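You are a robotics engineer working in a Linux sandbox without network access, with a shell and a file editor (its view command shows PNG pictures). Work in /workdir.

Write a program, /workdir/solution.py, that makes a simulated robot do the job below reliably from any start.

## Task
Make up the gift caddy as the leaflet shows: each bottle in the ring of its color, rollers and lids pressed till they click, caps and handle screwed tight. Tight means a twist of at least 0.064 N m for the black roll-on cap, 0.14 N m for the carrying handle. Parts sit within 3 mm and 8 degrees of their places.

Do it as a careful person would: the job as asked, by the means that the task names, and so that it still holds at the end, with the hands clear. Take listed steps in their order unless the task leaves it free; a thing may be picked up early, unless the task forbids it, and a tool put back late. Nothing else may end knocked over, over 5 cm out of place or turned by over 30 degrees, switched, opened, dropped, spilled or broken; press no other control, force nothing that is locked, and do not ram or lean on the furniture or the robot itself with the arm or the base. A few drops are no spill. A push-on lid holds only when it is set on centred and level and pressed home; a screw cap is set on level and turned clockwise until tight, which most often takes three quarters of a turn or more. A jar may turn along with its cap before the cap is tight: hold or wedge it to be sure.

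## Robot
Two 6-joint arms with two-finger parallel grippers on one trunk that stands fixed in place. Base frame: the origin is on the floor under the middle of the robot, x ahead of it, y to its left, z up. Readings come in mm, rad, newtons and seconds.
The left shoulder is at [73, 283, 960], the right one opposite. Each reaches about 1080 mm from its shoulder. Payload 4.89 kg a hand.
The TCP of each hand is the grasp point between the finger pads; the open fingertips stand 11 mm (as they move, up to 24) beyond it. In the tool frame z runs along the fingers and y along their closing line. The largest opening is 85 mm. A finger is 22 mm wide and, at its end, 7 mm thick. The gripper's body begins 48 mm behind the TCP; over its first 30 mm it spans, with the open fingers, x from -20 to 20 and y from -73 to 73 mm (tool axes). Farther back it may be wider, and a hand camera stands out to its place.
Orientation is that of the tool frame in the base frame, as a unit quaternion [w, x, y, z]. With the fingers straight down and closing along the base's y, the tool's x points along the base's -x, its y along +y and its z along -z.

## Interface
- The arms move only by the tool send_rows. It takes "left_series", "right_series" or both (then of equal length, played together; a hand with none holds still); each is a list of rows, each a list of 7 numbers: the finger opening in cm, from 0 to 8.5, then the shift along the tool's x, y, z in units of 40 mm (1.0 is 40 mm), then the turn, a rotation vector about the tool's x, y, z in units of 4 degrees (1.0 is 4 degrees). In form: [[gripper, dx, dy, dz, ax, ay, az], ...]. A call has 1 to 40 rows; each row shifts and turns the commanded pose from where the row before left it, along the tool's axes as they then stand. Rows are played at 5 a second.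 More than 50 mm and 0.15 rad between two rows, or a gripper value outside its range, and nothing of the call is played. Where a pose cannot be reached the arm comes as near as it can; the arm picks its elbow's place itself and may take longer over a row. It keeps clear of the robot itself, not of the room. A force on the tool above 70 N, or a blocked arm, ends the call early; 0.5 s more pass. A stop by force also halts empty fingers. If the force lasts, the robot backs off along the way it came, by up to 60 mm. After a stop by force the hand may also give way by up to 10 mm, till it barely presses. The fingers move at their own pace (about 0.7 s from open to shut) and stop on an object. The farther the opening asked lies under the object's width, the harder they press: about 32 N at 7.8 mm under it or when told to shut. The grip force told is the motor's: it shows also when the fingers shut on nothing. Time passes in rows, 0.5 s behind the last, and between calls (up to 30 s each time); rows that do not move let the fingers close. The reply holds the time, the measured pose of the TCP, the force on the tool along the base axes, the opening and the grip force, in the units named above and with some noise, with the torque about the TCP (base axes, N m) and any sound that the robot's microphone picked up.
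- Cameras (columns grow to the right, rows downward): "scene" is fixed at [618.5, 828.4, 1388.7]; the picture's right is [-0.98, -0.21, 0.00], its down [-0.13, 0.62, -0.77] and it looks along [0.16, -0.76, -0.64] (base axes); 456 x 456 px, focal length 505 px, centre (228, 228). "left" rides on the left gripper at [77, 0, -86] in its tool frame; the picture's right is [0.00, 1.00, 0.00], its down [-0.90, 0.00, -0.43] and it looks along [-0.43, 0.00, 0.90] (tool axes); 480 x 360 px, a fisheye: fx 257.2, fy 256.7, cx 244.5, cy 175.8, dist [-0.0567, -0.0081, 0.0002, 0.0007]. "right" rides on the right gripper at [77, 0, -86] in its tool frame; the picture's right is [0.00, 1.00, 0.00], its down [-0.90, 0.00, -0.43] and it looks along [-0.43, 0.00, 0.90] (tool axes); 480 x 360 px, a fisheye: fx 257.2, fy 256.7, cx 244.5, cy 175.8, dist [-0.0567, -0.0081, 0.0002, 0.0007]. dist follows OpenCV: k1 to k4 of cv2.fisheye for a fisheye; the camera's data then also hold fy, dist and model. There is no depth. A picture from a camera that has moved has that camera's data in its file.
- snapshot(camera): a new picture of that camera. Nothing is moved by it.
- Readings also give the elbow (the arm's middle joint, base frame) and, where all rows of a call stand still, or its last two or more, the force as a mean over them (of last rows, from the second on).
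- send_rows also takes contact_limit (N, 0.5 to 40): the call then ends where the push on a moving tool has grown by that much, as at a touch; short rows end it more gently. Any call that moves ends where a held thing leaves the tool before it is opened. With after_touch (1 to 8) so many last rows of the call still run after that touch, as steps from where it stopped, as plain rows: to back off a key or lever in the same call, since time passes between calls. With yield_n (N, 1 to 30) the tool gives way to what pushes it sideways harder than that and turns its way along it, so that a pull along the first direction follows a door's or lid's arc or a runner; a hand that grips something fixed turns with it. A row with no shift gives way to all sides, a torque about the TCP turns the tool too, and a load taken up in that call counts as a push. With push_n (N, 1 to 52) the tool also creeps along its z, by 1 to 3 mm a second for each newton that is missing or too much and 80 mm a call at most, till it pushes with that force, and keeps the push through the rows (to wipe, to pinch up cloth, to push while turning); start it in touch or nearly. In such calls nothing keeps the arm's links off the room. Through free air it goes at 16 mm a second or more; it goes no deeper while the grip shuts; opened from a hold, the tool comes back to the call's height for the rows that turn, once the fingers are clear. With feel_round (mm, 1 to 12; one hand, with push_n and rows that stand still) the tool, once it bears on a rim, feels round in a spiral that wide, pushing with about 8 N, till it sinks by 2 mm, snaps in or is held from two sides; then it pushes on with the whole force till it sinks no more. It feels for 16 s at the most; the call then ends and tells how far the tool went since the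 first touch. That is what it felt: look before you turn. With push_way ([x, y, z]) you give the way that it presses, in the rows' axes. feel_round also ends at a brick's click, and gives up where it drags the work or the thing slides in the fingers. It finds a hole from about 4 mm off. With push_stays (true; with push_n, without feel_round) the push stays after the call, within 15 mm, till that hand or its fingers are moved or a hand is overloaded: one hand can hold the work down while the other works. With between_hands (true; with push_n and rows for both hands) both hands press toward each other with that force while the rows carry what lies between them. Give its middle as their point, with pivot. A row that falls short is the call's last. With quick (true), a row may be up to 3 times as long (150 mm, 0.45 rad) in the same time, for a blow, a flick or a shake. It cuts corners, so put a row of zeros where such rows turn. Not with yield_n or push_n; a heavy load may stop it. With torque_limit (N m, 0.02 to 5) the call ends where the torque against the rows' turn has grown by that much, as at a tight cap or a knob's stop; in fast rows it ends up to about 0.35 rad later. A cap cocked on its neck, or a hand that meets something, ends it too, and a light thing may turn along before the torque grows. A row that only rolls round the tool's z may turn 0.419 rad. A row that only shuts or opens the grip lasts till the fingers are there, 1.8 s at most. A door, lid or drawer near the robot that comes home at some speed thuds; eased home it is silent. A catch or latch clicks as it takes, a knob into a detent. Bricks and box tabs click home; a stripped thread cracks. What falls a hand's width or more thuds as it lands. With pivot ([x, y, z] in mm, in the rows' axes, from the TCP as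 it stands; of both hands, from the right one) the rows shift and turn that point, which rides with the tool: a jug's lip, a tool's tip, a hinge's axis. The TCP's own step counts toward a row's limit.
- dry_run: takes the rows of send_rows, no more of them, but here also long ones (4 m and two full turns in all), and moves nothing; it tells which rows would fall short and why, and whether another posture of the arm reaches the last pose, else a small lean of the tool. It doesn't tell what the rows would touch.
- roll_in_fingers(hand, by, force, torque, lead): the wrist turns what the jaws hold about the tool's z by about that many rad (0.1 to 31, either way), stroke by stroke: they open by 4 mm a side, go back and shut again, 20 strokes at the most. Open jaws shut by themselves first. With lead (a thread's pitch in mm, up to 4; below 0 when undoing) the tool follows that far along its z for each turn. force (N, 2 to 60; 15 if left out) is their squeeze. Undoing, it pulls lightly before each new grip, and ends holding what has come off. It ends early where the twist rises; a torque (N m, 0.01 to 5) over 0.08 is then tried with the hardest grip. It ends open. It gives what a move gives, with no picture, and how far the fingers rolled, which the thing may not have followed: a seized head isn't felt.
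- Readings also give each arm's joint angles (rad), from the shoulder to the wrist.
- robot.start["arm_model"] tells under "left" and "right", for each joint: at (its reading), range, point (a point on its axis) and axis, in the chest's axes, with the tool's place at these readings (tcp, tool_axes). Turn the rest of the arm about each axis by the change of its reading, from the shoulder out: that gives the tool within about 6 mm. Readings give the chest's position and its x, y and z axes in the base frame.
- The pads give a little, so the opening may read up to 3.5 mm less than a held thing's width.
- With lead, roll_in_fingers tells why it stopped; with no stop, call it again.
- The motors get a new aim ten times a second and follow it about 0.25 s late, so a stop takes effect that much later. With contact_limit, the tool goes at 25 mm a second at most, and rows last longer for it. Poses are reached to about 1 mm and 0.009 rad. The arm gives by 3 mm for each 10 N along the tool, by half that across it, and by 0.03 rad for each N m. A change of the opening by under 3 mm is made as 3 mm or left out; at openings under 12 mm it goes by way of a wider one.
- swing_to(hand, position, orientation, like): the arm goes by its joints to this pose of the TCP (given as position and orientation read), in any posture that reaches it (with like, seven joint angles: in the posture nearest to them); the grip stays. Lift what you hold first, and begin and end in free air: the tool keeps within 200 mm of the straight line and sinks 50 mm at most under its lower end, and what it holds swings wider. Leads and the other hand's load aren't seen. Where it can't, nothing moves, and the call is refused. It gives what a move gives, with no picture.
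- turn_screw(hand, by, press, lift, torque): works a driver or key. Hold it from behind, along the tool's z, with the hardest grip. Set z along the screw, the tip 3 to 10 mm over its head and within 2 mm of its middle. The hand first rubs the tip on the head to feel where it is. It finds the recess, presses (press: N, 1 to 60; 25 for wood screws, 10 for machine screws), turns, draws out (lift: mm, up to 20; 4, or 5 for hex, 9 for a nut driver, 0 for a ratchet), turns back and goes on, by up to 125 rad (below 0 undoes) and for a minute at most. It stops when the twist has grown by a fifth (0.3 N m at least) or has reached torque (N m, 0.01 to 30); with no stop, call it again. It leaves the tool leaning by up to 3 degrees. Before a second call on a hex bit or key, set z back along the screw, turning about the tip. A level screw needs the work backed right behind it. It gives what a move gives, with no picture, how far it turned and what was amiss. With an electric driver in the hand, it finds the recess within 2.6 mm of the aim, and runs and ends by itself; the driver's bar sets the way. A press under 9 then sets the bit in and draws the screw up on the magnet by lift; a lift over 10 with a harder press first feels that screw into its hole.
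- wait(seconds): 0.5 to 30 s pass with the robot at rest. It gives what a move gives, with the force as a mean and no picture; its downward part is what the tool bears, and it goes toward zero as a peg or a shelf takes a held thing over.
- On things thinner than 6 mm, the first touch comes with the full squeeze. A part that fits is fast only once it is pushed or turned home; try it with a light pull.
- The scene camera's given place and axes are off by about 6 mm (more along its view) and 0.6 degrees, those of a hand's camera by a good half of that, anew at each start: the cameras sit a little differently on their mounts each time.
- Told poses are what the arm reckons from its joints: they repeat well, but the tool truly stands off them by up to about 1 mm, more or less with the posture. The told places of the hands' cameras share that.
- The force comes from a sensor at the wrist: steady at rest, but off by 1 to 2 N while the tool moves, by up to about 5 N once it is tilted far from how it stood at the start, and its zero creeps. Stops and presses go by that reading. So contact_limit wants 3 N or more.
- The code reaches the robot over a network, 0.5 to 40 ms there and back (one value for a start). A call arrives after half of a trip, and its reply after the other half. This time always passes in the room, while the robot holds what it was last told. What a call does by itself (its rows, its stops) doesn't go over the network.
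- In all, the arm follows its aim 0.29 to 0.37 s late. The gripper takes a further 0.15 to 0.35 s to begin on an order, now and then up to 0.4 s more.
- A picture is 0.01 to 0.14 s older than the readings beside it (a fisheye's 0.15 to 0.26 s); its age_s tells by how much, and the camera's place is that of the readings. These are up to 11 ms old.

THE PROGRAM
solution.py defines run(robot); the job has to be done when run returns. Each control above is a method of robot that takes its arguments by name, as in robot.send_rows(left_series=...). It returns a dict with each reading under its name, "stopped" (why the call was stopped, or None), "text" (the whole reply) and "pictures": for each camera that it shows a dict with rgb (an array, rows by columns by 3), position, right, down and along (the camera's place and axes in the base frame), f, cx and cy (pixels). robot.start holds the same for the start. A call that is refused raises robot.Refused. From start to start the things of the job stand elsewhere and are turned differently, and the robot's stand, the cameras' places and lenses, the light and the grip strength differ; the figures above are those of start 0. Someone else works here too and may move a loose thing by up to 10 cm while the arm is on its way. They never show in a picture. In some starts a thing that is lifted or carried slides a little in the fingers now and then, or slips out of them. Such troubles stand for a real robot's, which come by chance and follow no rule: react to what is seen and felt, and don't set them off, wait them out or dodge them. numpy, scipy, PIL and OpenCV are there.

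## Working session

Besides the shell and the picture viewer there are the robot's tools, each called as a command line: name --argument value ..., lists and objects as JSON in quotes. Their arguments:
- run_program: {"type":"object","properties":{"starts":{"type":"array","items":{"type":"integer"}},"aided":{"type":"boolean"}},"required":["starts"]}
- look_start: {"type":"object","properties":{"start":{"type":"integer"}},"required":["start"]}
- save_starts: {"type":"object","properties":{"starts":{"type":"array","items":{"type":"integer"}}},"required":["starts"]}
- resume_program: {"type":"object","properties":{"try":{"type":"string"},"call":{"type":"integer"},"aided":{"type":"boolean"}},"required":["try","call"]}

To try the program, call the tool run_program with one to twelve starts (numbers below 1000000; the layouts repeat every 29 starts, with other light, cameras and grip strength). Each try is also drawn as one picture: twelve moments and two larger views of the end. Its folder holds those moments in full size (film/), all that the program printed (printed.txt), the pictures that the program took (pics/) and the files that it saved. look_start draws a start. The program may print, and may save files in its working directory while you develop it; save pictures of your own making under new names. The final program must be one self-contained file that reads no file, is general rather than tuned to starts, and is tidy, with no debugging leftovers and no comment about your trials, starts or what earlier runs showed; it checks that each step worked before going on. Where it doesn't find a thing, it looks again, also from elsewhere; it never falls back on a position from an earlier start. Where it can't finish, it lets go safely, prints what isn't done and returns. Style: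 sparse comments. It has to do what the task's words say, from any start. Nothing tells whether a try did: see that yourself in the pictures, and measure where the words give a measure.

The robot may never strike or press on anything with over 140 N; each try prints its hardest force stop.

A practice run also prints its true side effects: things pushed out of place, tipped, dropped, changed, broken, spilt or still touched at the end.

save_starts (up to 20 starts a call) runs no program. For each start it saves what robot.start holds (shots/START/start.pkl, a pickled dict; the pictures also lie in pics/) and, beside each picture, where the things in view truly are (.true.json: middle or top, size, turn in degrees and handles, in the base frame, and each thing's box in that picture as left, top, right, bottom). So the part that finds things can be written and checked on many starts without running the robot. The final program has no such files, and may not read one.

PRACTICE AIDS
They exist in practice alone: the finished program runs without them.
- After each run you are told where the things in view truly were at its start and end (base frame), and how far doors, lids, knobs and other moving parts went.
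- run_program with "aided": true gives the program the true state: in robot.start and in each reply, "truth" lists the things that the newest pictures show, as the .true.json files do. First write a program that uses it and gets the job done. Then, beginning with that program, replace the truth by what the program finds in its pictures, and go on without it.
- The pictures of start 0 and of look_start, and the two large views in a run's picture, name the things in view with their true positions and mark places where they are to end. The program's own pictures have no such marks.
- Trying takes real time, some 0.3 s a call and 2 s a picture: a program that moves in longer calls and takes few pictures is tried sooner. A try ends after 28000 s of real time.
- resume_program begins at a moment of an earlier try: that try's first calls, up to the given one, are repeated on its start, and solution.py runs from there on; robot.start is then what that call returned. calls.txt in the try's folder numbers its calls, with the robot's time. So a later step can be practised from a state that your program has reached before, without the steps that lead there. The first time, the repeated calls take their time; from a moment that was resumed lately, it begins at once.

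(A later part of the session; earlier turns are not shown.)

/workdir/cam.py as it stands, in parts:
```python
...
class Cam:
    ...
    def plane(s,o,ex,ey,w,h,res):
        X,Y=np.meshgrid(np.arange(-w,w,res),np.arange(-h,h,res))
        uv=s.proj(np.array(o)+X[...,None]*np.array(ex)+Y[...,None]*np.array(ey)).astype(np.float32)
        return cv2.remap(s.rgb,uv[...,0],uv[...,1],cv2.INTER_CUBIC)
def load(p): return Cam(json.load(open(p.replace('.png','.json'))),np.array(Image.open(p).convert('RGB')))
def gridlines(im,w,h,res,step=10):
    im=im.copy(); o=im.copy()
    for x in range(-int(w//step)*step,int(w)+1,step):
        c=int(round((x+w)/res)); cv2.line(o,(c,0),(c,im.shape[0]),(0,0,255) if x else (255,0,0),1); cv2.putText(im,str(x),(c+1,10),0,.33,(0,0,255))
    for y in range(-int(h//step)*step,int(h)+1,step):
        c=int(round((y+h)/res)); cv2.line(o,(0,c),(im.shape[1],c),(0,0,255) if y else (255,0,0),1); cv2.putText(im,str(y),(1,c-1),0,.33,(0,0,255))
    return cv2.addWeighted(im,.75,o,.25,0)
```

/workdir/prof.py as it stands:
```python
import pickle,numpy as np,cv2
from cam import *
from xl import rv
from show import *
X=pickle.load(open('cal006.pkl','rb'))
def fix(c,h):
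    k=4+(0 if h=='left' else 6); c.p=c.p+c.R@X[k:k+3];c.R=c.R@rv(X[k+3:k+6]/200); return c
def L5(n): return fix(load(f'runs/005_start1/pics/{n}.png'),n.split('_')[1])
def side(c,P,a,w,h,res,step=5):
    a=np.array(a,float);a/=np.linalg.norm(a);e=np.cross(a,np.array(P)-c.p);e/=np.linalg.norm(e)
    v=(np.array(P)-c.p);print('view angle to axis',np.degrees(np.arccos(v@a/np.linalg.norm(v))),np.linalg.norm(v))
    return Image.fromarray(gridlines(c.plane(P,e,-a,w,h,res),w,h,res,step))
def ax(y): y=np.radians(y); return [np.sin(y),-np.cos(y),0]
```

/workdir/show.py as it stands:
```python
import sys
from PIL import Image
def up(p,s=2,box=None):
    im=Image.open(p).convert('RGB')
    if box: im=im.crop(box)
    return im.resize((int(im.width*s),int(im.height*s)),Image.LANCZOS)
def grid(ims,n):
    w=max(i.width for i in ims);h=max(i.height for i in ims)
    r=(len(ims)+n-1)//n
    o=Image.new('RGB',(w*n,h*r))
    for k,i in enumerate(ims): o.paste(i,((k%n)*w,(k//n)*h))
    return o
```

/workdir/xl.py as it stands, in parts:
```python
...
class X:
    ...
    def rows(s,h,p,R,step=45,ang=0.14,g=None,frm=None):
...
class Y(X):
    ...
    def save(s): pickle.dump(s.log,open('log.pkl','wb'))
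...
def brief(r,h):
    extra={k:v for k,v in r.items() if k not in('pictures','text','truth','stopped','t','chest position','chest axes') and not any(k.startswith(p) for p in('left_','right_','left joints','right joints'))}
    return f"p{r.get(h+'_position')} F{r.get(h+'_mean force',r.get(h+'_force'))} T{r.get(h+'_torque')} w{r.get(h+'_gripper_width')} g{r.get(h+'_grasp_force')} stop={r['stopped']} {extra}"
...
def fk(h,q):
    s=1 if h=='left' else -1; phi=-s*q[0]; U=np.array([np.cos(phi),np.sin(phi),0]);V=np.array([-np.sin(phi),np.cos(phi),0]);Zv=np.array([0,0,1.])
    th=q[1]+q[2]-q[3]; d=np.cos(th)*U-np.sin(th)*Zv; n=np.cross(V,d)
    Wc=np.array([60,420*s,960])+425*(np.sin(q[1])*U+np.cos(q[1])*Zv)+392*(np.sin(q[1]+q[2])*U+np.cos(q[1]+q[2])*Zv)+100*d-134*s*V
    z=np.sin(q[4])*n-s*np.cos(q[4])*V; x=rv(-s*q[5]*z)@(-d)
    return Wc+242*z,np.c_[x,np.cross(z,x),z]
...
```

resume_program --try "runs/011_start1" --call 69

```text
start 1: the program ran to its end; ended at 248 s after 76 calls; force stops 0; side effects: roll tea tree is still touched; roll cap2 is still touched; picture: runs/014_start1/film.png
truly, at the start (base frame, mm): caddy block middle [804.0, -29.0, 752.0], turned 22.0 degrees; lavender roll-on bottle middle [942.0, 200.0, 777.0], turned -156.0 degrees; tea tree roll-on bottle middle [812.0, 277.0, 787.0], turned -39.0 degrees; rose roll-on bottle middle [974.0, 273.0, 753.0], turned 90.0 degrees; citrus roll-on bottle middle [981.0, 156.0, 753.0], turned -79.0 degrees; honey balm pot middle [813.0, -250.0, 767.0], turned -90.0 degrees; honey balm pot middle [661.0, -243.0, 757.0], turned 75.0 degrees; honey balm pot middle [813.0, -400.0, 767.0], turned -90.0 degrees; small honey dipper middle [893.0, -275.0, 794.0], turned -90.0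 degrees; ball roller middle [911.0, 372.0, 748.0], turned -161.0 degrees; black roll-on cap middle [792.0, 371.0, 753.0], turned 8.0 degrees; ball roller middle [808.0, 235.0, 758.0], turned -165.0 degrees; black roll-on cap middle [721.0, 384.0, 755.0], turned 59.0 degrees; ball roller middle [772.0, 221.0, 758.0], turned -32.0 degrees; black roll-on cap middle [729.0, 277.0, 765.0], turned 168.0 degrees; ball roller middle [755.0, 130.0, 758.0], turned -73.0 degrees
truly, at the end (base frame, mm): caddy block middle [804.0, -29.0, 752.0], turned 22.0 degrees; lavender roll-on bottle middle [942.0, 200.0, 777.0], turned -156.0 degrees; tea tree roll-on bottle middle [761.0, 2.0, 786.0], turned -70.0 degrees; rose roll-on bottle middle [974.0, 273.0, 753.0], turned 90.0 degrees; citrus roll-on bottle middle [981.0, 156.0, 753.0], turned -79.0 degrees; honey balm pot middle [813.0, -250.0, 767.0], turned -90.0 degrees; honey balm pot middle [813.0, -400.0, 767.0], turned -90.0 degrees; small honey dipper middle [893.0, -275.0, 794.0], turned -90.0 degrees; ball roller middle [911.0, 372.0, 748.0], turned -161.0 degrees; black roll-on cap middle [792.0, 371.0, 753.0], turned 8.0 degrees; ball roller middle [808.0, 235.0, 758.0], turned -165.0 degrees; black roll-on cap middle [721.0, 384.0, 755.0], turned 59.0 degrees; black roll-on cap middle [761.0, 2.0, 827.0], turned -17.0 degrees; ball roller middle [755.0, 130.0, 758.0], turned -73.0 degrees; black roll-on cap middle [832.0, 138.0, 765.0], turned -154.0 degrees; gold balm lid middle [966.0, -364.0, 746.0], turned -1.0 degrees
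.3, -0.4] -0.02 0.22 -0.735 None
5.25 [760.1, 2.7, 854.1] [-0.1, -0.5, -0.2] -0.01 0.22 -0.986 None
5.50 [760.1, 2.8, 854.0] [0.2, -0.8, -0.3] 0.0 0.23 -1.236 None
5.75 [760.3, 2.8, 853.8] [-0.1, -1.0, 0.0] 0.0 0.24 -1.487 None
6.00 [760.5, 2.3, 853.6] [-0.1, -0.6, 0.1] -0.01 0.23 -1.735 None
grip 3.6 p[760.5, 2.3, 853.7] F[-0.4, -0.66, -0.09] T[0.11, -0.07, -0.02] w35.6 g0.1  
grip 1.8 p[759.9, 2.3, 853.5] F[-0.2, -0.79, 0.08] T[0.1, -0.04, -0.02] w25.6 g36.5  
6.25 [759.9, 2.4, 853.3] [-0.2, -0.3, -0.4] 0.0 0.19 -0.485 None
6.50 [760.0, 2.4, 853.2] [-0.1, -0.3, -0.1] -0.02 0.2 -0.733 None
6.75 [760.3, 2.5, 853.4] [-0.1, -0.6, -1.7] 0.04 0.19 -0.983 None
7.00 [760.6, 2.5, 853.2] [0.1, -0.2, -0.5] 0.1 0.15 -1.232 None
 [760.2   2.9 850.5] p[760.9, 2.4, 853.3] F[-0.5, -0.5, 0.4] T[0.14, 0.0, -0.13] w25.6 g36.6 stopped in row 5 (left hand): the torque grew by the amount asked; the commanded pose is now the measured one 
7.25 [760.9, 2.4, 853.3] [-0.5, -0.5, 0.4] -0.13 0.36 -1.349 None
grip 3.6 p[760.8, 2.6, 852.3] F[-0.32, -0.78, 0.41] T[0.1, -0.09, -0.01] w35.6 g0.0  
grip 1.8 p[760.7, 2.4, 852.6] F[-0.56, -0.7, 0.29] T[0.0, -0.02, -0.01] w25.9 g36.7  
[760.7, 2.4, 852.6] [-0.9, -1.2, 0.4] 0.11 0.13 -0.253 None
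[760.8, 2.3, 852.6] [-0.4, -0.7, 0.2] 0.3 -0.07 -0.281 None
[760.8, 2.3, 852.6] [-0.4, -0.8, 0.2] 0.27 -0.04 -0.307 None
[760.8, 2.3, 852.6] [-0.6, -0.7, 0.2] 0.22 0.01 -0.34 None
[760.8, 2.3, 852.6] [-0.9, -0.4, 0.5] 0.2 0.04 -0.368 None
[760.8, 2.3, 852.6] [-0.5, -0.2, 0.3] 0.18 0.04 -0.401 None
[760.8, 2.3, 852.6] [-0.3, -0.4, 0.5] 0.14 0.09 -0.431 None
[760.8, 2.3, 852.6] [-0.9, -0.7, -0.1] 0.09 0.08 -0.463 None
[760.8, 2.3, 852.6] [-0.6, -0.6, -0.1] 0.16 0.08 -0.496 None
[760.9, 2.4, 852.6] [-0.2, -0.9, -0.1] 0.3 -0.08 -0.52 None
[760.9, 2.4, 852.6] [-0.2, -1.0, 0.1] 0.39 -0.13 -0.545 None
[760.9, 2.5, 852.7] [-0.5, -0.6, 0.4] 0.47 -0.26 -0.574 None
[761.0, 2.6, 852.7] [-0.1, -0.8, 0.0] 0.54 -0.34 -0.602 None
[761.0, 2.6, 852.7] [-0.4, -0.7, -0.2] 0.48 -0.25 -0.635 None
[760.9, 2.7, 852.7] [-0.4, -0.6, 0.1] 0.44 -0.22 -0.667 None
[761.0, 2.7, 852.6] [-0.4, -0.6, 0.0] 0.41 -0.17 -0.7 None
[761.0, 2.7, 852.6] [-0.6, -0.9, 0.1] 0.4 -0.18 -0.726 None
[761.0, 2.8, 852.6] [-0.7, -0.7, 0.1] 0.38 -0.21 -0.759 None
[761.0, 2.8, 852.6] [-0.3, -0.8, 0.1] 0.36 -0.16 -0.785 None
[761.0, 2.8, 852.6] [-0.6, -0.7, 0.2] 0.32 -0.13 -0.82 None
[761.0, 2.9, 852.6] [-0.9, -0.6, -0.1] 0.3 -0.11 -0.853 None
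[761.0, 2.9, 852.5] [-0.6, -0.8, -0.2] 0.28 -0.08 -0.88 None
```

```bash
cd /workdir; head -45 $(ls -d runs/* | tail -1)/printed.txt
```

```text
jgo [775.5 -54.5 944. ] [0.02 0.88 1.08 1.42 0.45 0.99] [0.019, 0.876, 0.0, 1.075, 1.414, 0.452, 0.99] p[775.4, -54.5, 944.3] F[1.8, -2.1, -0.1] T[-0.02, 0.12, 0.24] w38.2 g0.1  
pre [775.5 -54.5 814. ] p[775.7, -54.6, 813.9] F[1.7, -2.0, 0.6] T[-0.1, 0.09, 0.24] w38.2 g0.1  
at [763.5  -9.7 795.2] p[763.7, -9.8, 794.7] F[1.7, -1.9, -0.1] T[-0.05, 0.11, 0.25] w38.2 g0.0  
grip 1.8 p[763.5, -9.7, 795.7] F[1.34, -2.1, 0.09] T[-0.03, 0.09, 0.21] w25.6 g36.4  
down [760.2   2.9 854. ] p[759.9, 1.9, 853.4] F[-0.4, -0.6, -0.5] T[0.08, -0.04, -0.01] w37.4 g0.2  
grip 1.8 p[760.1, 2.4, 853.7] F[-0.06, -0.4, -0.25] T[0.08, -0.02, -0.01] w25.6 g36.3  
0.25 [760.1, 2.6, 853.5] [-0.4, -0.2, 0.0] -0.01 0.17 -0.485 None
0.50 [760.2, 2.7, 853.4] [-0.6, -0.2, -0.1] 0.01 0.19 -0.733 None
0.75 [760.4, 2.6, 853.3] [-0.4, -0.7, -0.5] 0.0 0.15 -0.991 None
1.00 [760.5, 2.7, 853.2] [-0.5, -0.6, 0.2] 0.01 0.2 -1.241 None
1.25 [760.6, 2.7, 853.1] [-0.2, -0.6, -0.1] 0.01 0.17 -1.489 None
1.50 [760.5, 2.5, 853.3] [-0.1, -1.1, -1.6] 0.0 0.19 -1.735 None
grip 3.6 p[760.4, 2.5, 853.5] F[-0.76, -0.46, -0.98] T[0.02, -0.11, -0.02] w36.4 g0.1  
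grip 1.8 p[759.9, 2.3, 854.1] F[-0.38, -0.82, -0.21] T[0.12, -0.06, -0.01] w25.9 g35.9  
1.75 [759.9, 2.3, 854.0] [-0.5, -0.5, -0.2] 0.0 0.24 -0.489 None
2.00 [760.0, 2.4, 853.9] [-0.3, -0.8, -0.3] 0.0 0.18 -0.733 None
2.25 [760.1, 2.5, 853.7] [0.5, -0.5, -0.2] 0.01 0.25 -0.986 None
2.50 [760.2, 2.5, 853.6] [0.1, -1.1, -0.3] 0.0 0.2 -1.236 None
2.75 [760.3, 2.2, 853.5] [-0.6, -0.3, -0.7] 0.0 0.21 -1.485 None
3.00 [760.3, 2.3, 853.4] [-0.1, -0.7, -0.2] 0.01 0.21 -1.737 None
grip 3.6 p[760.4, 2.1, 853.5] F[-0.46, -0.27, -0.2] T[0.03, -0.06, -0.02] w36.0 g0.2  
grip 1.8 p[760.2, 1.9, 854.2] F[-0.6, -0.54, 0.12] T[0.07, -0.09, -0.01] w25.6 g35.5  
3.25 [760.2, 2.0, 854.1] [-0.4, -0.5, -0.4] -0.01 0.25 -0.485 None
3.50 [760.3, 2.1, 854.0] [0.0, -0.2, -0.1] -0.01 0.23 -0.737 None
3.75 [760.4, 2.1, 853.8] [0.0, -0.5, -0.1] 0.01 0.26 -0.99 None
4.00 [760.4, 2.1, 853.7] [-0.4, -0.2, 0.2] -0.02 0.22 -1.237 None
4.25 [760.5, 2.1, 853.6] [-0.3, -0.7, -0.1] -0.01 0.21 -1.484 None
4.50 [760.6, 2.4, 853.5] [0.1, -1.4, -0.1] 0.0 0.19 -1.735 None
grip 3.6 p[760.5, 2.4, 853.6] F[-0.14, -1.14, -0.18] T[0.15, -0.03, 0.0] w36.4 g0.1  
grip 1.8 p[759.8, 2.5, 854.4] F[-0.36, -0.58, 0.96] T[0.09, -0.01, -0.01] w25.6 g36.0  
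4.75 [759.8, 2.6, 854.3] [0.1, -0.6, -0.2] 0.01 0.25 -0.483 None
5.00 [759.9, 2.7, 854.2] [0.1, -0.3, -0.4] -0.02 0.22 -0.735 None
5.25 [760.1, 2.7, 854.1] [-0.1, -0.5, -0.2] -0.01 0.22 -0.986 None
5.50 [760.1, 2.8, 854.0] [0.2, -0.8, -0.3] 0.0 0.23 -1.236 None
5.75 [760.3, 2.8, 853.8] [-0.1, -1.0, 0.0] 0.0 0.24 -1.487 None
6.00 [760.5, 2.3, 853.6] [-0.1, -0.6, 0.1] -0.01 0.23 -1.735 None
grip 3.6 p[760.5, 2.3, 853.7] F[-0.4, -0.66, -0.09] T[0.11, -0.07, -0.02] w35.6 g0.1  
grip 1.8 p[759.9, 2.3, 853.5] F[-0.2, -0.79, 0.08] T[0.1, -0.04, -0.02] w25.6 g36.5  
6.25 [759.9, 2.4, 853.3] [-0.2, -0.3, -0.4] 0.0 0.19 -0.485 None
6.50 [760.0, 2.4, 853.2] [-0.1, -0.3, -0.1] -0.02 0.2 -0.733 None
6.75 [760.3, 2.5, 853.4] [-0.1, -0.6, -1.7] 0.04 0.19 -0.983 None
7.00 [760.6, 2.5, 853.2] [0.1, -0.2, -0.5] 0.1 0.15 -1.232 None
 [760.2   2.9 850.5] p[760.9, 2.4, 853.3] F[-0.5, -0.5, 0.4] T[0.14, 0.0, -0.13] w25.6 g36.6 stopped in row 5 (left hand): the torque grew by the amount asked; the commanded pose is now the measured one 
7.25 [760.9, 2.4, 853.3] [-0.5, -0.5, 0.4] -0.13 0.36 -1.349 None
grip 3.6 p[760.8, 2.6, 852.3] F[-0.32, -0.78, 0.41] T[0.1, -0.09, -0.01] w35.6 g0.0  
```

```bash
cd /workdir; python3 - <<'E'
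from prof import *
L=[d for d in pickle.load(open('runs/006_start1/log.pkl','rb')) if d['tag']=='board']
C=[fix(Cam(d),d['hand']) for d in L]
ims=[]
for i,o,z in[(0,[800,220],750),(1,[800,220],750),(4,[830,-340],750),(6,[830,-340],750)]:
    ims.append(Image.fromarray(gridlines(C[i].plane([*o,z],[1,0,0],[0,-1,0],170,160,.38),170,160,.38,20)))
grid(ims,2).save('v/a.png')
E
```

```text
(no output)
```

View /workdir/v/a.png

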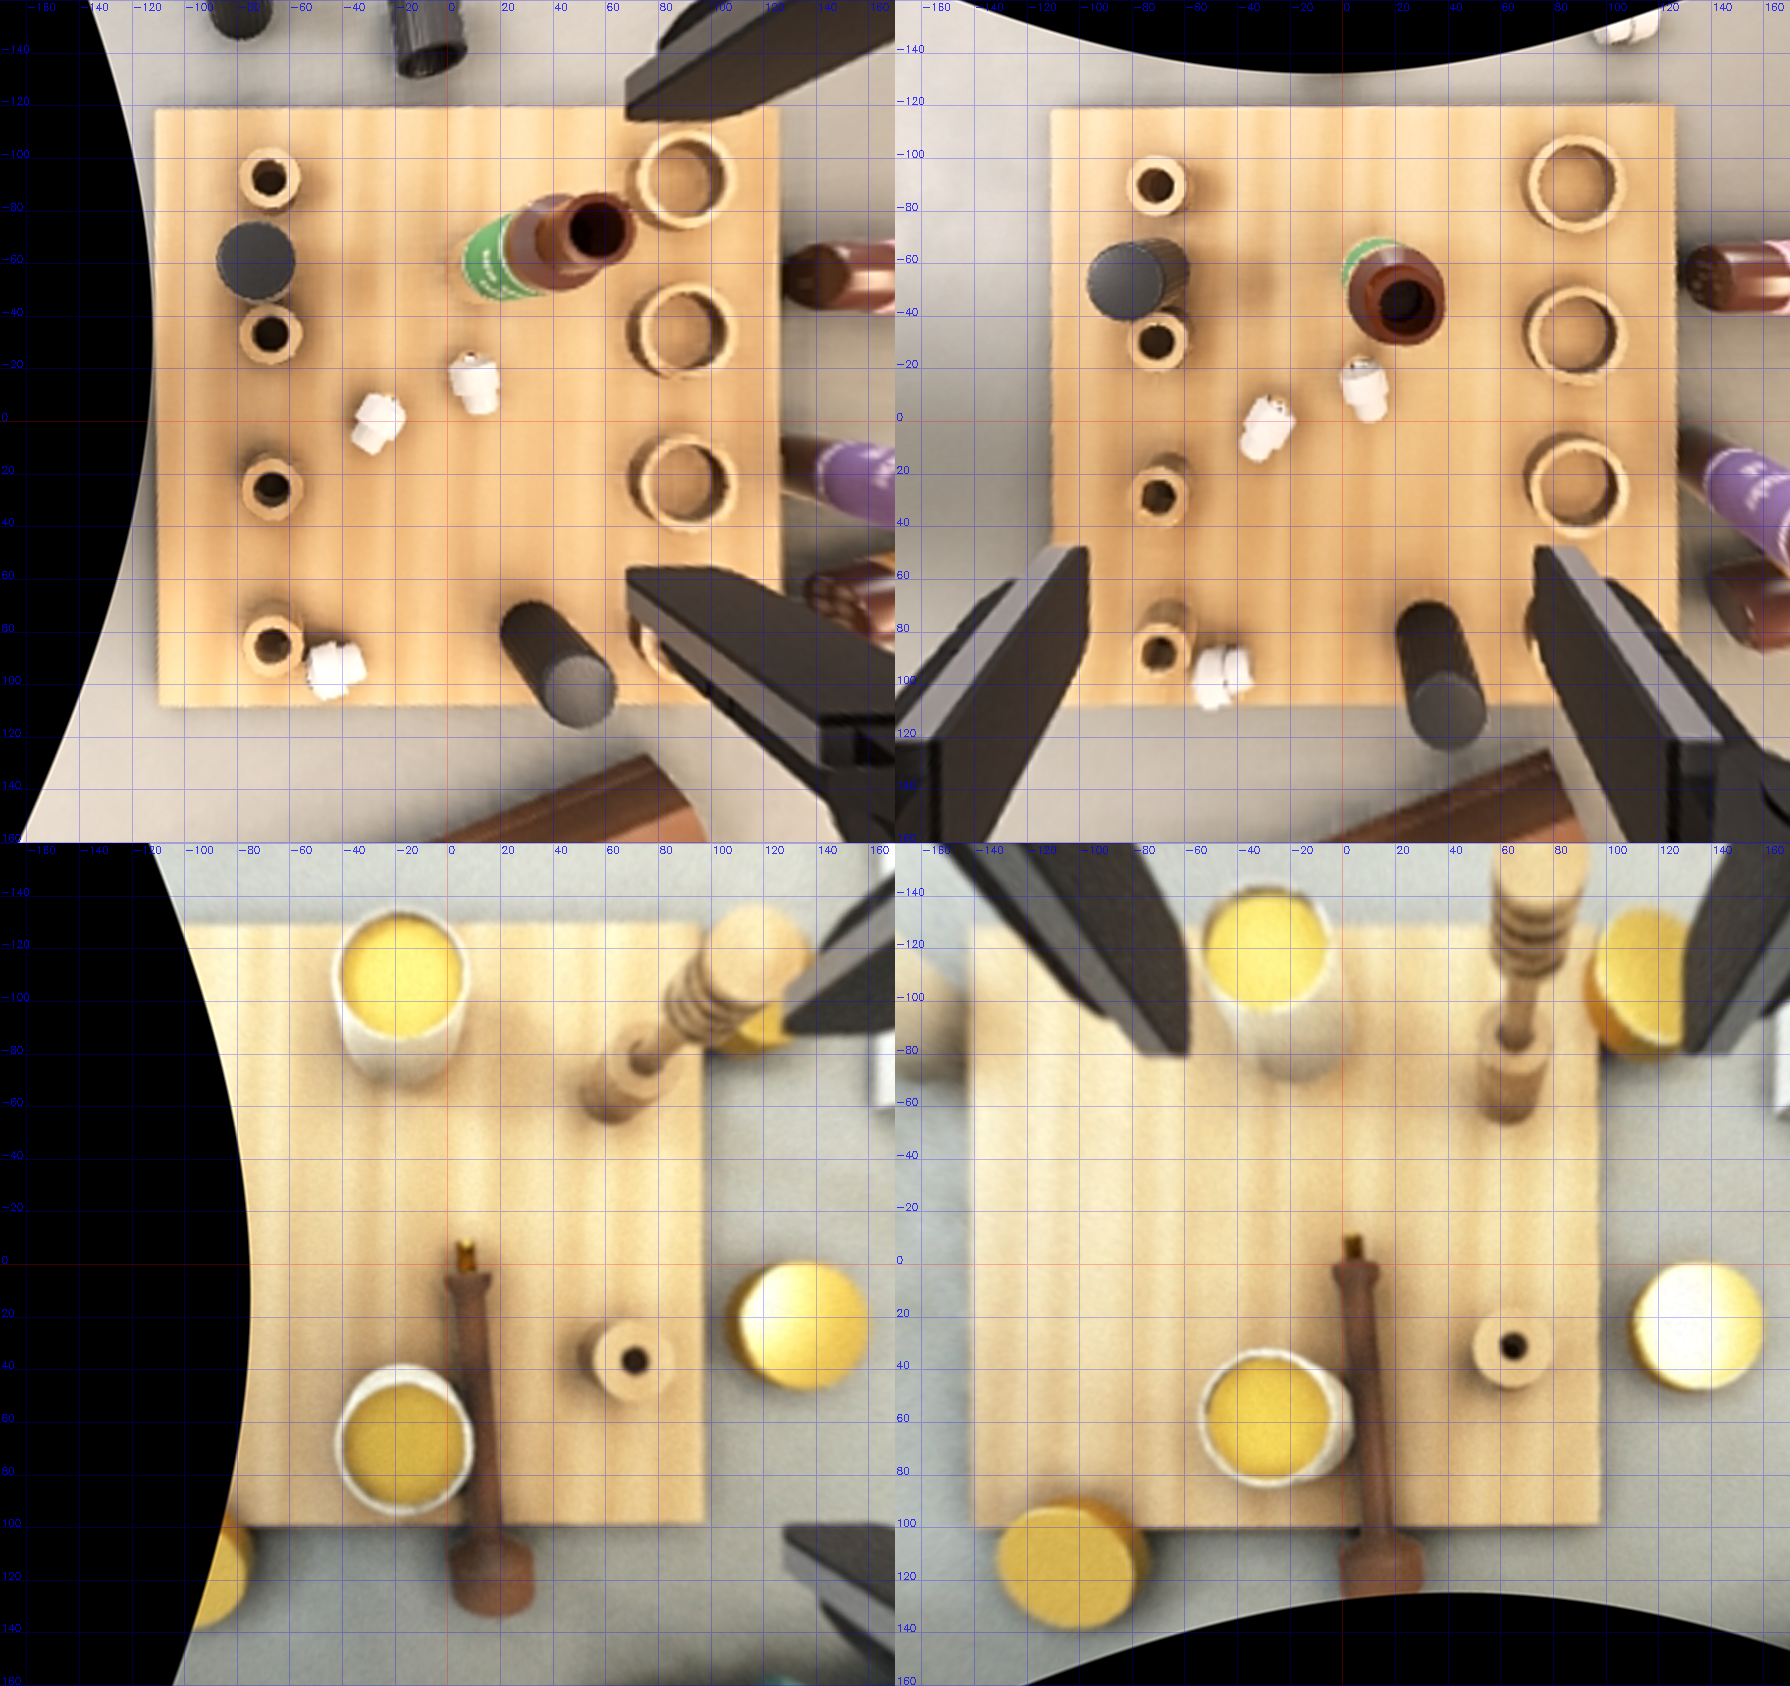

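```bash
mkdir -p /workdir/src && cd /workdir/src && cat > a_geom.py <<'E'
"""Makes up the gift caddy: bottles, rollers, caps, pots, lids, dipper, handle.

Lengths are in mm, angles in rad. Every part is a solid of revolution, and its pose is
its foot (the middle of its lower end) and its axis.
"""
import base64
import itertools
import lzma
from collections import namedtuple
from functools import lru_cache

import cv2
import numpy as np
from scipy.optimize import least_squares, linear_sum_assignment
from scipy.spatial.distance import cdist
from scipy.spatial.transform import Rotation

UP = np.array([0.0, 0.0, 1.0])
HANDS = ("left", "right")
SIDE = {"left": 1, "right": -1}
OTHER = {"left": "right", "right": "left"}
rad = np.radians


class Trouble(Exception):
    """A step did not work; the job looks again and goes on."""


def norm(v):
    return np.linalg.norm(v, axis=-1)


def unit(v):
    v = np.asarray(v, float)
    return v / (norm(v)[..., None] + 1e-12)


def dot(a, b):
    return (a * b).sum(-1)


def turn(vector):
    return Rotation.from_rotvec(vector).as_matrix()


def turn_of(matrix):
    return Rotation.from_matrix(matrix).as_rotvec()


def heading(yaw):
    return np.stack([np.cos(yaw), np.sin(yaw), np.zeros_like(yaw)], -1)


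def across(axis):
    """Two unit vectors square to the axis; the first is level."""
    first = unit(np.cross(UP, axis)) if abs(axis[2]) < 0.999 else unit(np.cross(axis, [1.0, 0, 0]))
    return first, np.cross(axis, first)


def downward(yaw=0.0, pitch=0.0):
    """Fingers down, then pitched forward, then turned about the vertical."""
    return turn(UP * yaw) @ turn([0, -pitch, 0]) @ np.diag([-1.0, 1, -1])


# ---------------------------------------------------------------- the robot's body

UPPER_ARM, FOREARM, WRIST_LINK, WRIST_OFFSET, TOOL_LENGTH = 425.0, 392.0, 100.0, 134.0, 242.0
JOINT_LOW = np.array([-2.9, -1.6, 0.16, -1.05, 0.2, -2.98])
JOINT_HIGH = np.array([2.9, 1.88, 2.75, 4.65, 2.9, 2.98])
CAMERA_AT = np.array([77.0, 0.0, -86.0])
CAMERA_LEAN = rad(25.6)
PAD_LENGTH, PAD_HALF_WIDTH = 37.5, 11.0


def fingertip(opening):
    """How far the fingertips stand beyond the TCP."""
    return np.sqrt(57.5 ** 2 - (opening / 2 - 5.7) ** 2) - 32.8


@lru_cache(256)
def hand_balls(opening):
    """Balls (x, y, z, radius) in the tool frame that cover the hand."""
    half, tip = opening / 2, fingertip(opening)
    finger = [(x, half + y, tip - t, 1.0) for x in (-10, 0, 10) for y in (1, 6) for t in (1, 7, 15, 25, 36)]
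    finger += [(x * w, half + y, tip - t, r) for x in (-1, 1)
               for w, y, t, r in ((4, 9.5, 9, 4), (4, 11, 18, 6), (4, 14, 28, 8), (8, 11, 44, 9), (5, 22, 40, 7))]
    swing = 0.58 - np.arcsin((half - 5.7) / 57.5)
    knuckle = np.array([30.6 + 32.5 * np.cos(swing), -83.3 + 32.5 * np.sin(swing)])
    for f in (0, 0.33, 0.67, 1):
        y, z = knuckle * f + np.array([half + 25, tip - 50]) * (1 - f)
        finger += [(x, y, z, 9.5) for x in (-6, 6)]
    finger += [(x, half / 2 + 10, tip / 2 - 60, 9) for x in (-11, 11)]
    finger += [(0, 10, -62, 17), (0, 26, -80, 19), (0, 44, -82, 10)]
    finger += [(-47, 7, z, 15) for z in (-92, -108)]
    body = [(0, 0, z, 41) for z in (-118, -140, -165, -190, -215)] + [(0, 0, -242, 44), (0, 0, -260, 44)]
    body += [(80, 0, -99, 19), (55, 0, -113, 10)]
    finger = np.array(finger)
    return np.vstack([finger, finger * [1, -1, 1, 1], body])


def carry(balls, p, R):
    """Balls given in the tool frame, at one or many poses."""
    centres = np.asarray(p)[..., None, :] + balls[:, :3] @ np.swapaxes(R, -1, -2)
    return np.concatenate([centres, np.broadcast_to(balls[:, 3:], centres.shape[:-1] + (1,))], -1)


def gap(balls, others):
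    return (cdist(balls[:, :3], others[:, :3]) - balls[:, 3:] - others[:, 3]).min()


class Arm:
    def __init__(self, start, hand):
        self.side = SIDE[hand]
        self.base = np.add(start["arm_model"][hand]["point"][0], np.round(start["chest position"]))

    def joints(self, p, R):
        """Joint angles for tool poses, and how far inside the joints' ranges they lie."""
        s, z = self.side, R[..., 2]
        wrist = p - TOOL_LENGTH * z - self.base
        out = np.sqrt(np.maximum(norm(wrist[..., :2]) ** 2 - WRIST_OFFSET ** 2, 1))
        pan = np.arctan2(wrist[..., 1], wrist[..., 0]) + s * np.arctan2(WRIST_OFFSET, out)
        ahead, aside = heading(pan), heading(pan + np.pi / 2)
        link = unit(np.cross(z, aside))
        dip = np.arctan2(-link[..., 2], dot(link, ahead))
        a, b = out - WRIST_LINK * np.cos(dip), wrist[..., 2] + WRIST_LINK * np.sin(dip)
        bend = (a * a + b * b - UPPER_ARM ** 2 - FOREARM ** 2) / (2 * UPPER_ARM * FOREARM)
        elbow = np.arccos(np.clip(bend, -1, 1))
        lift = np.arctan2(a, b) - np.arctan2(FOREARM * np.sin(elbow), UPPER_ARM + FOREARM * np.cos(elbow))
        q = np.stack([-s * pan, lift, elbow, (lift + elbow - dip + 1.3) % (2 * np.pi) - 1.3,
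                      np.arccos(np.clip(-s * dot(z, aside), -1, 1)),
                      s * np.arctan2(dot(np.cross(link, R[..., 0]), z), -dot(link, R[..., 0]))], -1)
        return q, np.minimum(q - JOINT_LOW, JOINT_HIGH - q).min(-1)

    def _chain(self, q):
        ahead, aside = heading(-self.side * q[..., 0]), heading(np.pi / 2 - self.side * q[..., 0])

        def along(angle):
            return np.sin(angle)[..., None] * ahead + np.cos(angle)[..., None] * UP

        elbow = self.base + UPPER_ARM * along(q[..., 1])
        end = elbow + FOREARM * along(q[..., 1] + q[..., 2])
        return elbow, end, along(q[..., 1] + q[..., 2] - q[..., 3] + np.pi / 2), -self.side * aside

    def pose(self, q):
        _, end, link, inward = self._chain(q)
        z = np.sin(q[..., 4:5]) * self.side * np.cross(link, inward) + np.cos(q[..., 4:5]) * inward
        x = self.side * np.sin(q[..., 5:]) * np.cross(z, link) - np.cos(q[..., 5:]) * link
        p = end + WRIST_OFFSET * inward + WRIST_LINK * link + TOOL_LENGTH * z
        return p, np.stack([x, np.cross(z, x), z], -1)

    def balls(self, q):
        elbow, end, link, inward = self._chain(q)
        balls = [(end + inward * WRIST_OFFSET + link * t, 44) for t in (-15, 15, 50)]
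        balls += [(end + inward * t, 44) for t in (-10, 25, 60, 95)]
        balls += [(end + (elbow - end) * t + inward * 7, 46) for t in np.arange(0.1, 0.95, 0.1)]
        balls += [(elbow + inward * t, 62) for t in (0, 70, 140)]
        return np.stack([np.concatenate([c, np.full(c.shape[:-1] + (1,), r)], -1) for c, r in balls], -2)


E
cd /workdir; python3 - <<'E'
import sys,pickle; sys.path.insert(0,'src')
from a_geom import *
import xl
st=pickle.load(open('shots/0/start.pkl','rb'))
rng=np.random.default_rng(0)
for h in HANDS:
    A=Arm(st,h); q=rng.uniform(JOINT_LOW,JOINT_HIGH,(200,6))*[.2,.3,.5,1,1,1]+[0,.5,.2,0,0,0]
    p,R=A.pose(q); q2,m=A.joints(p,R); print(np.percentile(abs(q-q2).max(1),90), abs(xl.fk(h,q[0])[0]-p[0]).max(),abs(xl.fk(h,q[0])[1]-R[0]).max(),A.balls(q).shape,hand_balls(30).shape)
E
cat > solution.py <<'E'
import sys,time,pickle; sys.path.insert(0,'/workdir/src')
from a_geom import *
def run(robot):
    st=robot.start; arms={h:Arm(st,h) for h in HANDS}
    rng=np.random.default_rng(int(st['pictures']['scene']['rgb'].sum()))
    def pose(r,h): return np.array(r[h+'_position']),Rotation.from_quat(r[h+'_orientation'],scalar_first=True).as_matrix()
    cur={h:pose(st,h) for h in HANDS}; op={h:85. for h in HANDS}; log=[]; last=[st]
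    def aim(t,dist,yaw,pitch,row):
        R=downward(rad(yaw),rad(pitch)); a=CAMERA_LEAN+rad(row); return np.array(t,float)-R@(CAMERA_AT+dist*np.array([-np.sin(a),0,np.cos(a)])),R
    def path(goals):
        qs={h:(arms[h].joints(*cur[h])[0],arms[h].joints(*goals.get(h,cur[h]))[0]) for h in HANDS}
        n=int(max(2,max(max(abs(b-a).max()/.11,norm(goals.get(h,cur[h])[0]-cur[h][0])/35) for h,(a,b) in qs.items())))+1
        return {h:a+(b-a)*np.linspace(0,1,n+1)[:,None] for h,(a,b) in qs.items()}
    def ok(goals):
        if any(arms[h].joints(*g)[1]<0 for h,g in goals.items()): return False
        Q=path(goals); B={h:np.concatenate([carry(hand_balls(85),*arms[h].pose(Q[h])),arms[h].balls(Q[h])],1) for h in HANDS}
        for h in HANDS:
            b=B[h].reshape(-1,4); low=b[:,2]-b[:,3]
            if (low<np.where(b[:,1]-b[:,3]<-130,912,845)).any(): return False
            if ((b[:,0]+b[:,3]>985+(b[:,2]-800)*.3)&(abs(b[:,1])<300)).any(): return False
        return min(gap(a,b) for a,b in zip(B['left'],B['right']))>40
    def move(goals,snap=True,tag=''):
        Q=path(goals); rows={}
        for h in goals:
            P,R=arms[h].pose(Q[h]); P[0],R[0]=cur[h]; rows[h]=[]
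            for i in range(1,len(P)):
                d=R[i-1].T@(P[i]-P[i-1]); w=turn_of(R[i-1].T@R[i])
                rows[h].append([op[h]/10,*(d/40).tolist(),*(np.degrees(w)/4).tolist()])
            rows[h]+=[[op[h]/10,0,0,0,0,0,0]]*2; cur[h]=(P[-1],R[-1])
        n=len(rows[h])
        for i in range(0,n,40): last[0]=robot.send_rows(**{h+'_series':r[i:i+40] for h,r in rows.items()},quick=True)
        if last[0]['stopped']: print(last[0]['stopped'])
        for h in goals if snap else ():
            r=robot.snapshot(camera=h); d=dict(r['pictures'][h]); d.pop('rgb'); d.update(hand=h,tag=tag,n=r['taken'],state={k:v for k,v in last[0].items() if k not in('pictures','text','truth')}); log.append(d)
    def rnd(h,caddy=None):
        s=SIDE[h]
        if caddy is not None: return aim([790,0,765]+rng.normal(0,15,3)*[1,1,0],rng.uniform(220,310),caddy*s+rng.normal(0,12),rng.uniform(-25,25),rng.uniform(-20,-5))
        return aim([rng.uniform(690,1020),s*rng.uniform(120,460),750],rng.uniform(150,330),rng.uniform(-150,150)*(rng.random()<.6),rng.uniform(-25,40),rng.uniform(-25,5))
    def tryit(f,**k):
        for _ in range(400):
            g=f()
            if ok(g): move(g,**k); return
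        print('no view')
    park={h:(np.array([620,SIDE[h]*420,1030.]),downward()) for h in HANDS}
    move(park,snap=False)
    for h in HANDS:
        for yaw in(-110,-40,30,110): tryit(lambda:{h:rnd(h,yaw)},tag='caddy')
        tryit(lambda:{h:(np.array([700,SIDE[h]*300,1000.])+rng.normal(0,20,3),downward(0,rng.uniform(-.2,.1)))},tag='area')
    for i in range(8):
        for h in HANDS: op[h]=85. if rng.random()<.4 else float(rng.choice([0,16,26,30,38,48,58,70]))
        tryit(lambda:{h:rnd(h) for h in HANDS},tag='area')
    pickle.dump(dict(log=log,truth=st.get('truth')),open('log.pkl','wb'))
E
```

```text
1.3378187446733133e-15 5.684341886080802e-14 3.3306690738754696e-16 (200, 19, 4) (119, 4)
1.3322676295501878e-15 1.1368683772161603e-13 2.7755575615628914e-16 (200, 19, 4) (119, 4)
```

run_program --starts '[58,59,60,61]'

```text
start 58: the program ran to its end; ended at 79 s after 45 calls; force stops 0; side effects: none; picture: runs/015_start58/film.png
truly, at the start (base frame, mm): caddy block middle [844.0, 55.0, 752.0], turned 48.0 degrees; lavender roll-on bottle middle [886.0, 297.0, 787.0], turned -90.0 degrees; tea tree roll-on bottle middle [785.0, 476.0, 777.0], turned -64.0 degrees; rose roll-on bottle middle [945.0, 253.0, 777.0], turned -39.0 degrees; citrus roll-on bottle middle [958.0, 335.0, 777.0], turned 166.0 degrees; honey balm pot middle [957.0, -270.0, 757.0], turned -130.0 degrees; honey balm pot middle [813.0, -225.0, 767.0], turned -90.0 degrees; honey balm pot middle [832.0, -388.0, 757.0], turned -153.0 degrees; small honey dipper middle [893.0, -175.0, 794.0], turned -90.0 degrees; ball roller middle [752.0, 340.0, 758.0], turned 61.0 degrees; black roll-on cap middle [713.0, 459.0, 755.0], turned -20.0 degrees; ball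 roller middle [843.0, 364.0, 758.0], turned 1.0 degrees; black roll-on cap middle [752.0, 381.0, 765.0], turned -2.0 degrees; ball roller middle [704.0, 397.0, 758.0], turned -54.0 degrees; black roll-on cap middle [808.0, 297.0, 765.0], turned -90.0 degrees; ball roller middle [766.0, 241.0, 758.0], turned 37.0 degrees
truly, at the end (base frame, mm): caddy block middle [844.0, 55.0, 752.0], turned 48.0 degrees; lavender roll-on bottle middle [886.0, 297.0, 787.0], turned -90.0 degrees; tea tree roll-on bottle middle [785.0, 476.0, 777.0], turned -64.0 degrees; rose roll-on bottle middle [945.0, 253.0, 777.0], turned -39.0 degrees; citrus roll-on bottle middle [958.0, 335.0, 777.0], turned 166.0 degrees; honey balm pot middle [957.0, -270.0, 757.0], turned -130.0 degrees; honey balm pot middle [813.0, -225.0, 767.0], turned -90.0 degrees; honey balm pot middle [832.0, -388.0, 757.0], turned -153.0 degrees; small honey dipper middle [893.0, -175.0, 794.0], turned -90.0 degrees; ball roller middle [752.0, 340.0, 758.0], turned 61.0 degrees; black roll-on cap middle [713.0, 459.0, 755.0], turned -20.0 degrees; ball roller middle [843.0, 364.0, 758.0], turned 1.0 degrees; black roll-on cap middle [752.0, 381.0, 765.0], turned -2.0 degrees; ball roller middle [704.0, 397.0, 758.0], turned -54.0 degrees; black roll-on cap middle [808.0, 297.0, 765.0], turned -90.0 degrees; ball roller middle [766.0, 241.0, 758.0], turned 37.0 degrees

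start 59: the program ran to its end; ended at 77 s after 45 calls; force stops 0; side effects: none; picture: runs/015_start59/film.png
truly, at the start (base frame, mm): caddy block middle [804.0, -29.0, 752.0], turned 22.0 degrees; lavender roll-on bottle middle [942.0, 200.0, 777.0], turned -156.0 degrees; tea tree roll-on bottle middle [812.0, 277.0, 787.0], turned -39.0 degrees; rose roll-on bottle middle [974.0, 273.0, 753.0], turned 90.0 degrees; citrus roll-on bottle middle [981.0, 156.0, 753.0], turned -79.0 degrees; honey balm pot middle [813.0, -250.0, 767.0], turned -90.0 degrees; honey balm pot middle [661.0, -243.0, 757.0], turned 75.0 degrees; honey balm pot middle [813.0, -400.0, 767.0], turned -90.0 degrees; small honey dipper middle [893.0, -275.0, 794.0], turned -90.0 degrees; ball roller middle [911.0, 372.0, 748.0], turned -161.0 degrees; black roll-on cap middle [792.0, 371.0, 753.0], turned 8.0 degrees; ball roller middle [808.0, 235.0, 758.0], turned -165.0 degrees; black roll-on cap middle [721.0, 384.0, 755.0], turned 59.0 degrees; ball roller middle [772.0, 221.0, 758.0], turned -32.0 degrees; black roll-on cap middle [729.0, 277.0, 765.0], turned 168.0 degrees; ball roller middle [755.0, 130.0, 758.0], turned -73.0 degrees
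truly, at the end (base frame, mm): caddy block middle [804.0, -29.0, 752.0], turned 22.0 degrees; lavender roll-on bottle middle [942.0, 200.0, 777.0], turned -156.0 degrees; tea tree roll-on bottle middle [812.0, 277.0, 787.0], turned -39.0 degrees; rose roll-on bottle middle [974.0, 273.0, 753.0], turned 90.0 degrees; citrus roll-on bottle middle [981.0, 156.0, 753.0], turned -79.0 degrees; honey balm pot middle [813.0, -250.0, 767.0], turned -90.0 degrees; honey balm pot middle [661.0, -243.0, 757.0], turned 75.0 degrees; honey balm pot middle [813.0, -400.0, 767.0], turned -90.0 degrees; small honey dipper middle [893.0, -275.0, 794.0], turned -90.0 degrees; ball roller middle [911.0, 372.0, 748.0], turned -161.0 degrees; black roll-on cap middle [792.0, 371.0, 753.0], turned 8.0 degrees; ball roller middle [808.0, 235.0, 758.0], turned -165.0 degrees; black roll-on cap middle [721.0, 384.0, 755.0], turned 59.0 degrees; ball roller middle [772.0, 221.0, 758.0], turned -32.0 degrees; black roll-on cap middle [729.0, 277.0, 765.0], turned 168.0 degrees; black roll-on cap middle [832.0, 138.0, 765.0], turned -154.0 degrees

start 60: the program ran to its end; ended at 77 s after 45 calls; force stops 0; side effects: none; picture: runs/015_start60/film.png
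truly, at the start (base frame, mm): caddy block middle [793.0, -21.0, 752.0], turned -21.0 degrees; lavender roll-on bottle middle [1014.0, 258.0, 777.0], turned -133.0 degrees; tea tree roll-on bottle middle [902.0, 352.0, 787.0], turned 96.0 degrees; rose roll-on bottle middle [1006.0, 194.0, 777.0], turned 4.0 degrees; citrus roll-on bottle middle [992.0, 325.0, 777.0], turned 28.0 degrees; honey balm pot middle [713.0, -271.0, 757.0], turned -1.0 degrees; honey balm pot middle [997.0, -212.0, 763.0], turned -113.0 degrees; honey balm pot middle [850.0, -427.0, 757.0], turned -120.0 degrees; small honey dipper middle [943.0, -225.0, 794.0], turned -90.0 degrees; ball roller middle [838.0, 421.0, 748.0], turned 71.0 degrees; black roll-on cap middle [957.0, 415.0, 755.0], turned -103.0 degrees; ball roller middle [826.0, 480.0, 748.0], turned -51.0 degrees; black roll-on cap middle [833.0, 352.0, 765.0], turned 41.0 degrees; ball roller middle [775.0, 410.0, 748.0], turned 36.0 degrees; black roll-on cap middle [761.0, 280.0, 765.0], turned -47.0 degrees; ball roller middle [803.0, 168.0, 758.0], turned -8.0 degrees
truly, at the end (base frame, mm): caddy block middle [793.0, -21.0, 752.0], turned -21.0 degrees; lavender roll-on bottle middle [1014.0, 258.0, 777.0], turned -133.0 degrees; tea tree roll-on bottle middle [902.0, 352.0, 787.0], turned 96.0 degrees; rose roll-on bottle middle [1006.0, 194.0, 777.0], turned 4.0 degrees; citrus roll-on bottle middle [992.0, 325.0, 777.0], turned 28.0 degrees; honey balm pot middle [713.0, -271.0, 757.0], turned -1.0 degrees; honey balm pot middle [997.0, -212.0, 763.0], turned -113.0 degrees; honey balm pot middle [850.0, -427.0, 757.0], turned -120.0 degrees; small honey dipper middle [943.0, -225.0, 794.0], turned -90.0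 degrees; ball roller middle [838.0, 421.0, 748.0], turned 71.0 degrees; black roll-on cap middle [957.0, 415.0, 755.0], turned -103.0 degrees; ball roller middle [826.0, 480.0, 748.0], turned -51.0 degrees; black roll-on cap middle [833.0, 352.0, 765.0], turned 41.0 degrees; ball roller middle [775.0, 410.0, 748.0], turned 36.0 degrees; black roll-on cap middle [761.0, 280.0, 765.0], turned -47.0 degrees; ball roller middle [803.0, 168.0, 758.0], turned -8.0 degrees

start 61: the program ran to its end; ended at 76 s after 45 calls; force stops 0; side effects: none; picture: runs/015_start61/film.png
truly, at the start (base frame, mm): caddy block middle [775.0, 54.0, 752.0], turned 39.0 degrees; lavender roll-on bottle middle [944.0, 276.0, 777.0], turned 127.0 degrees; tea tree roll-on bottle middle [841.0, 457.0, 777.0], turned 149.0 degrees; rose roll-on bottle middle [979.0, 300.0, 753.0], turned 87.0 degrees; citrus roll-on bottle middle [886.0, 353.0, 787.0], turned -90.0 degrees; honey balm pot middle [804.0, -156.0, 767.0], turned -87.0 degrees; honey balm pot middle [808.0, -231.0, 767.0], turned -87.0 degrees; honey balm pot middle [743.0, -377.0, 757.0], turned -157.0 degrees; small honey dipper middle [885.0, -177.0, 794.0], turned -87.0 degrees; ball roller middle [765.0, 312.0, 758.0], turned -70.0 degrees; black roll-on cap middle [704.0, 465.0, 755.0], turned 68.0 degrees; ball roller middle [727.0, 317.0, 758.0], turned -106.0 degrees; black roll-on cap middle [834.0, 354.0, 765.0], turned -44.0 degrees; ball roller middle [765.0, 401.0, 758.0], turned -73.0 degrees; black roll-on cap middle [841.0, 297.0, 765.0], turned -27.0 degrees; ball roller middle [733.0, 241.0, 765.0], turned -90.0 degrees
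truly, at the end (base frame, mm): caddy block middle [775.0, 54.0, 752.0], turned 39.0 degrees; lavender roll-on bottle middle [944.0, 276.0, 777.0], turned 127.0 degrees; tea tree roll-on bottle middle [841.0, 457.0, 777.0], turned 149.0 degrees; rose roll-on bottle middle [979.0, 300.0, 753.0], turned 87.0 degrees; citrus roll-on bottle middle [886.0, 353.0, 787.0], turned -90.0 degrees; honey balm pot middle [804.0, -156.0, 767.0], turned -87.0 degrees; honey balm pot middle [808.0, -231.0, 767.0], turned -87.0 degrees; honey balm pot middle [743.0, -377.0, 757.0], turned -157.0 degrees; small honey dipper middle [885.0, -177.0, 794.0], turned -87.0 degrees; ball roller middle [765.0, 312.0, 758.0], turned -70.0 degrees; black roll-on cap middle [704.0, 465.0, 755.0], turned 68.0 degrees; ball roller middle [727.0, 317.0, 758.0], turned -106.0 degrees; black roll-on cap middle [834.0, 354.0, 765.0], turned -44.0 degrees; ball roller middle [765.0, 401.0, 758.0], turned -73.0 degrees; black roll-on cap middle [841.0, 297.0, 765.0], turned -27.0 degrees; ball roller middle [733.0, 241.0, 765.0], turned -90.0 degrees
stopped in row 14 (right hand): the arm was blocked (forearm on something outside); the commanded pose is now the measured one
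```

```bash
cd /workdir; ls -d runs/* | tail -4; D=$(ls -d runs/* | tail -1); ls $D/pics/*.png | wc -l; python3 -c "
import pickle;d=pickle.load(open('$D/log.pkl','rb'));print(d['log'][0]['n'],len(d['log']))"; ls -l --time-style=full-iso runs/*/log.pkl | tail -4
```

```text
runs/015_start58
runs/015_start59
runs/015_start60
runs/015_start61
29
 26
-rw-r--r-- 1 agent agent    34299 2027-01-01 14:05:00.341245790 +0000 runs/015_start58/log.pkl
-rw-r--r-- 1 agent agent    34299 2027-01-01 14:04:55.142220082 +0000 runs/015_start59/log.pkl
-rw-r--r-- 1 agent agent    34299 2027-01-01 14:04:57.214613384 +0000 runs/015_start60/log.pkl
-rw-r--r-- 1 agent agent    34960 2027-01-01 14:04:57.229880795 +0000 runs/015_start61/log.pkl
```

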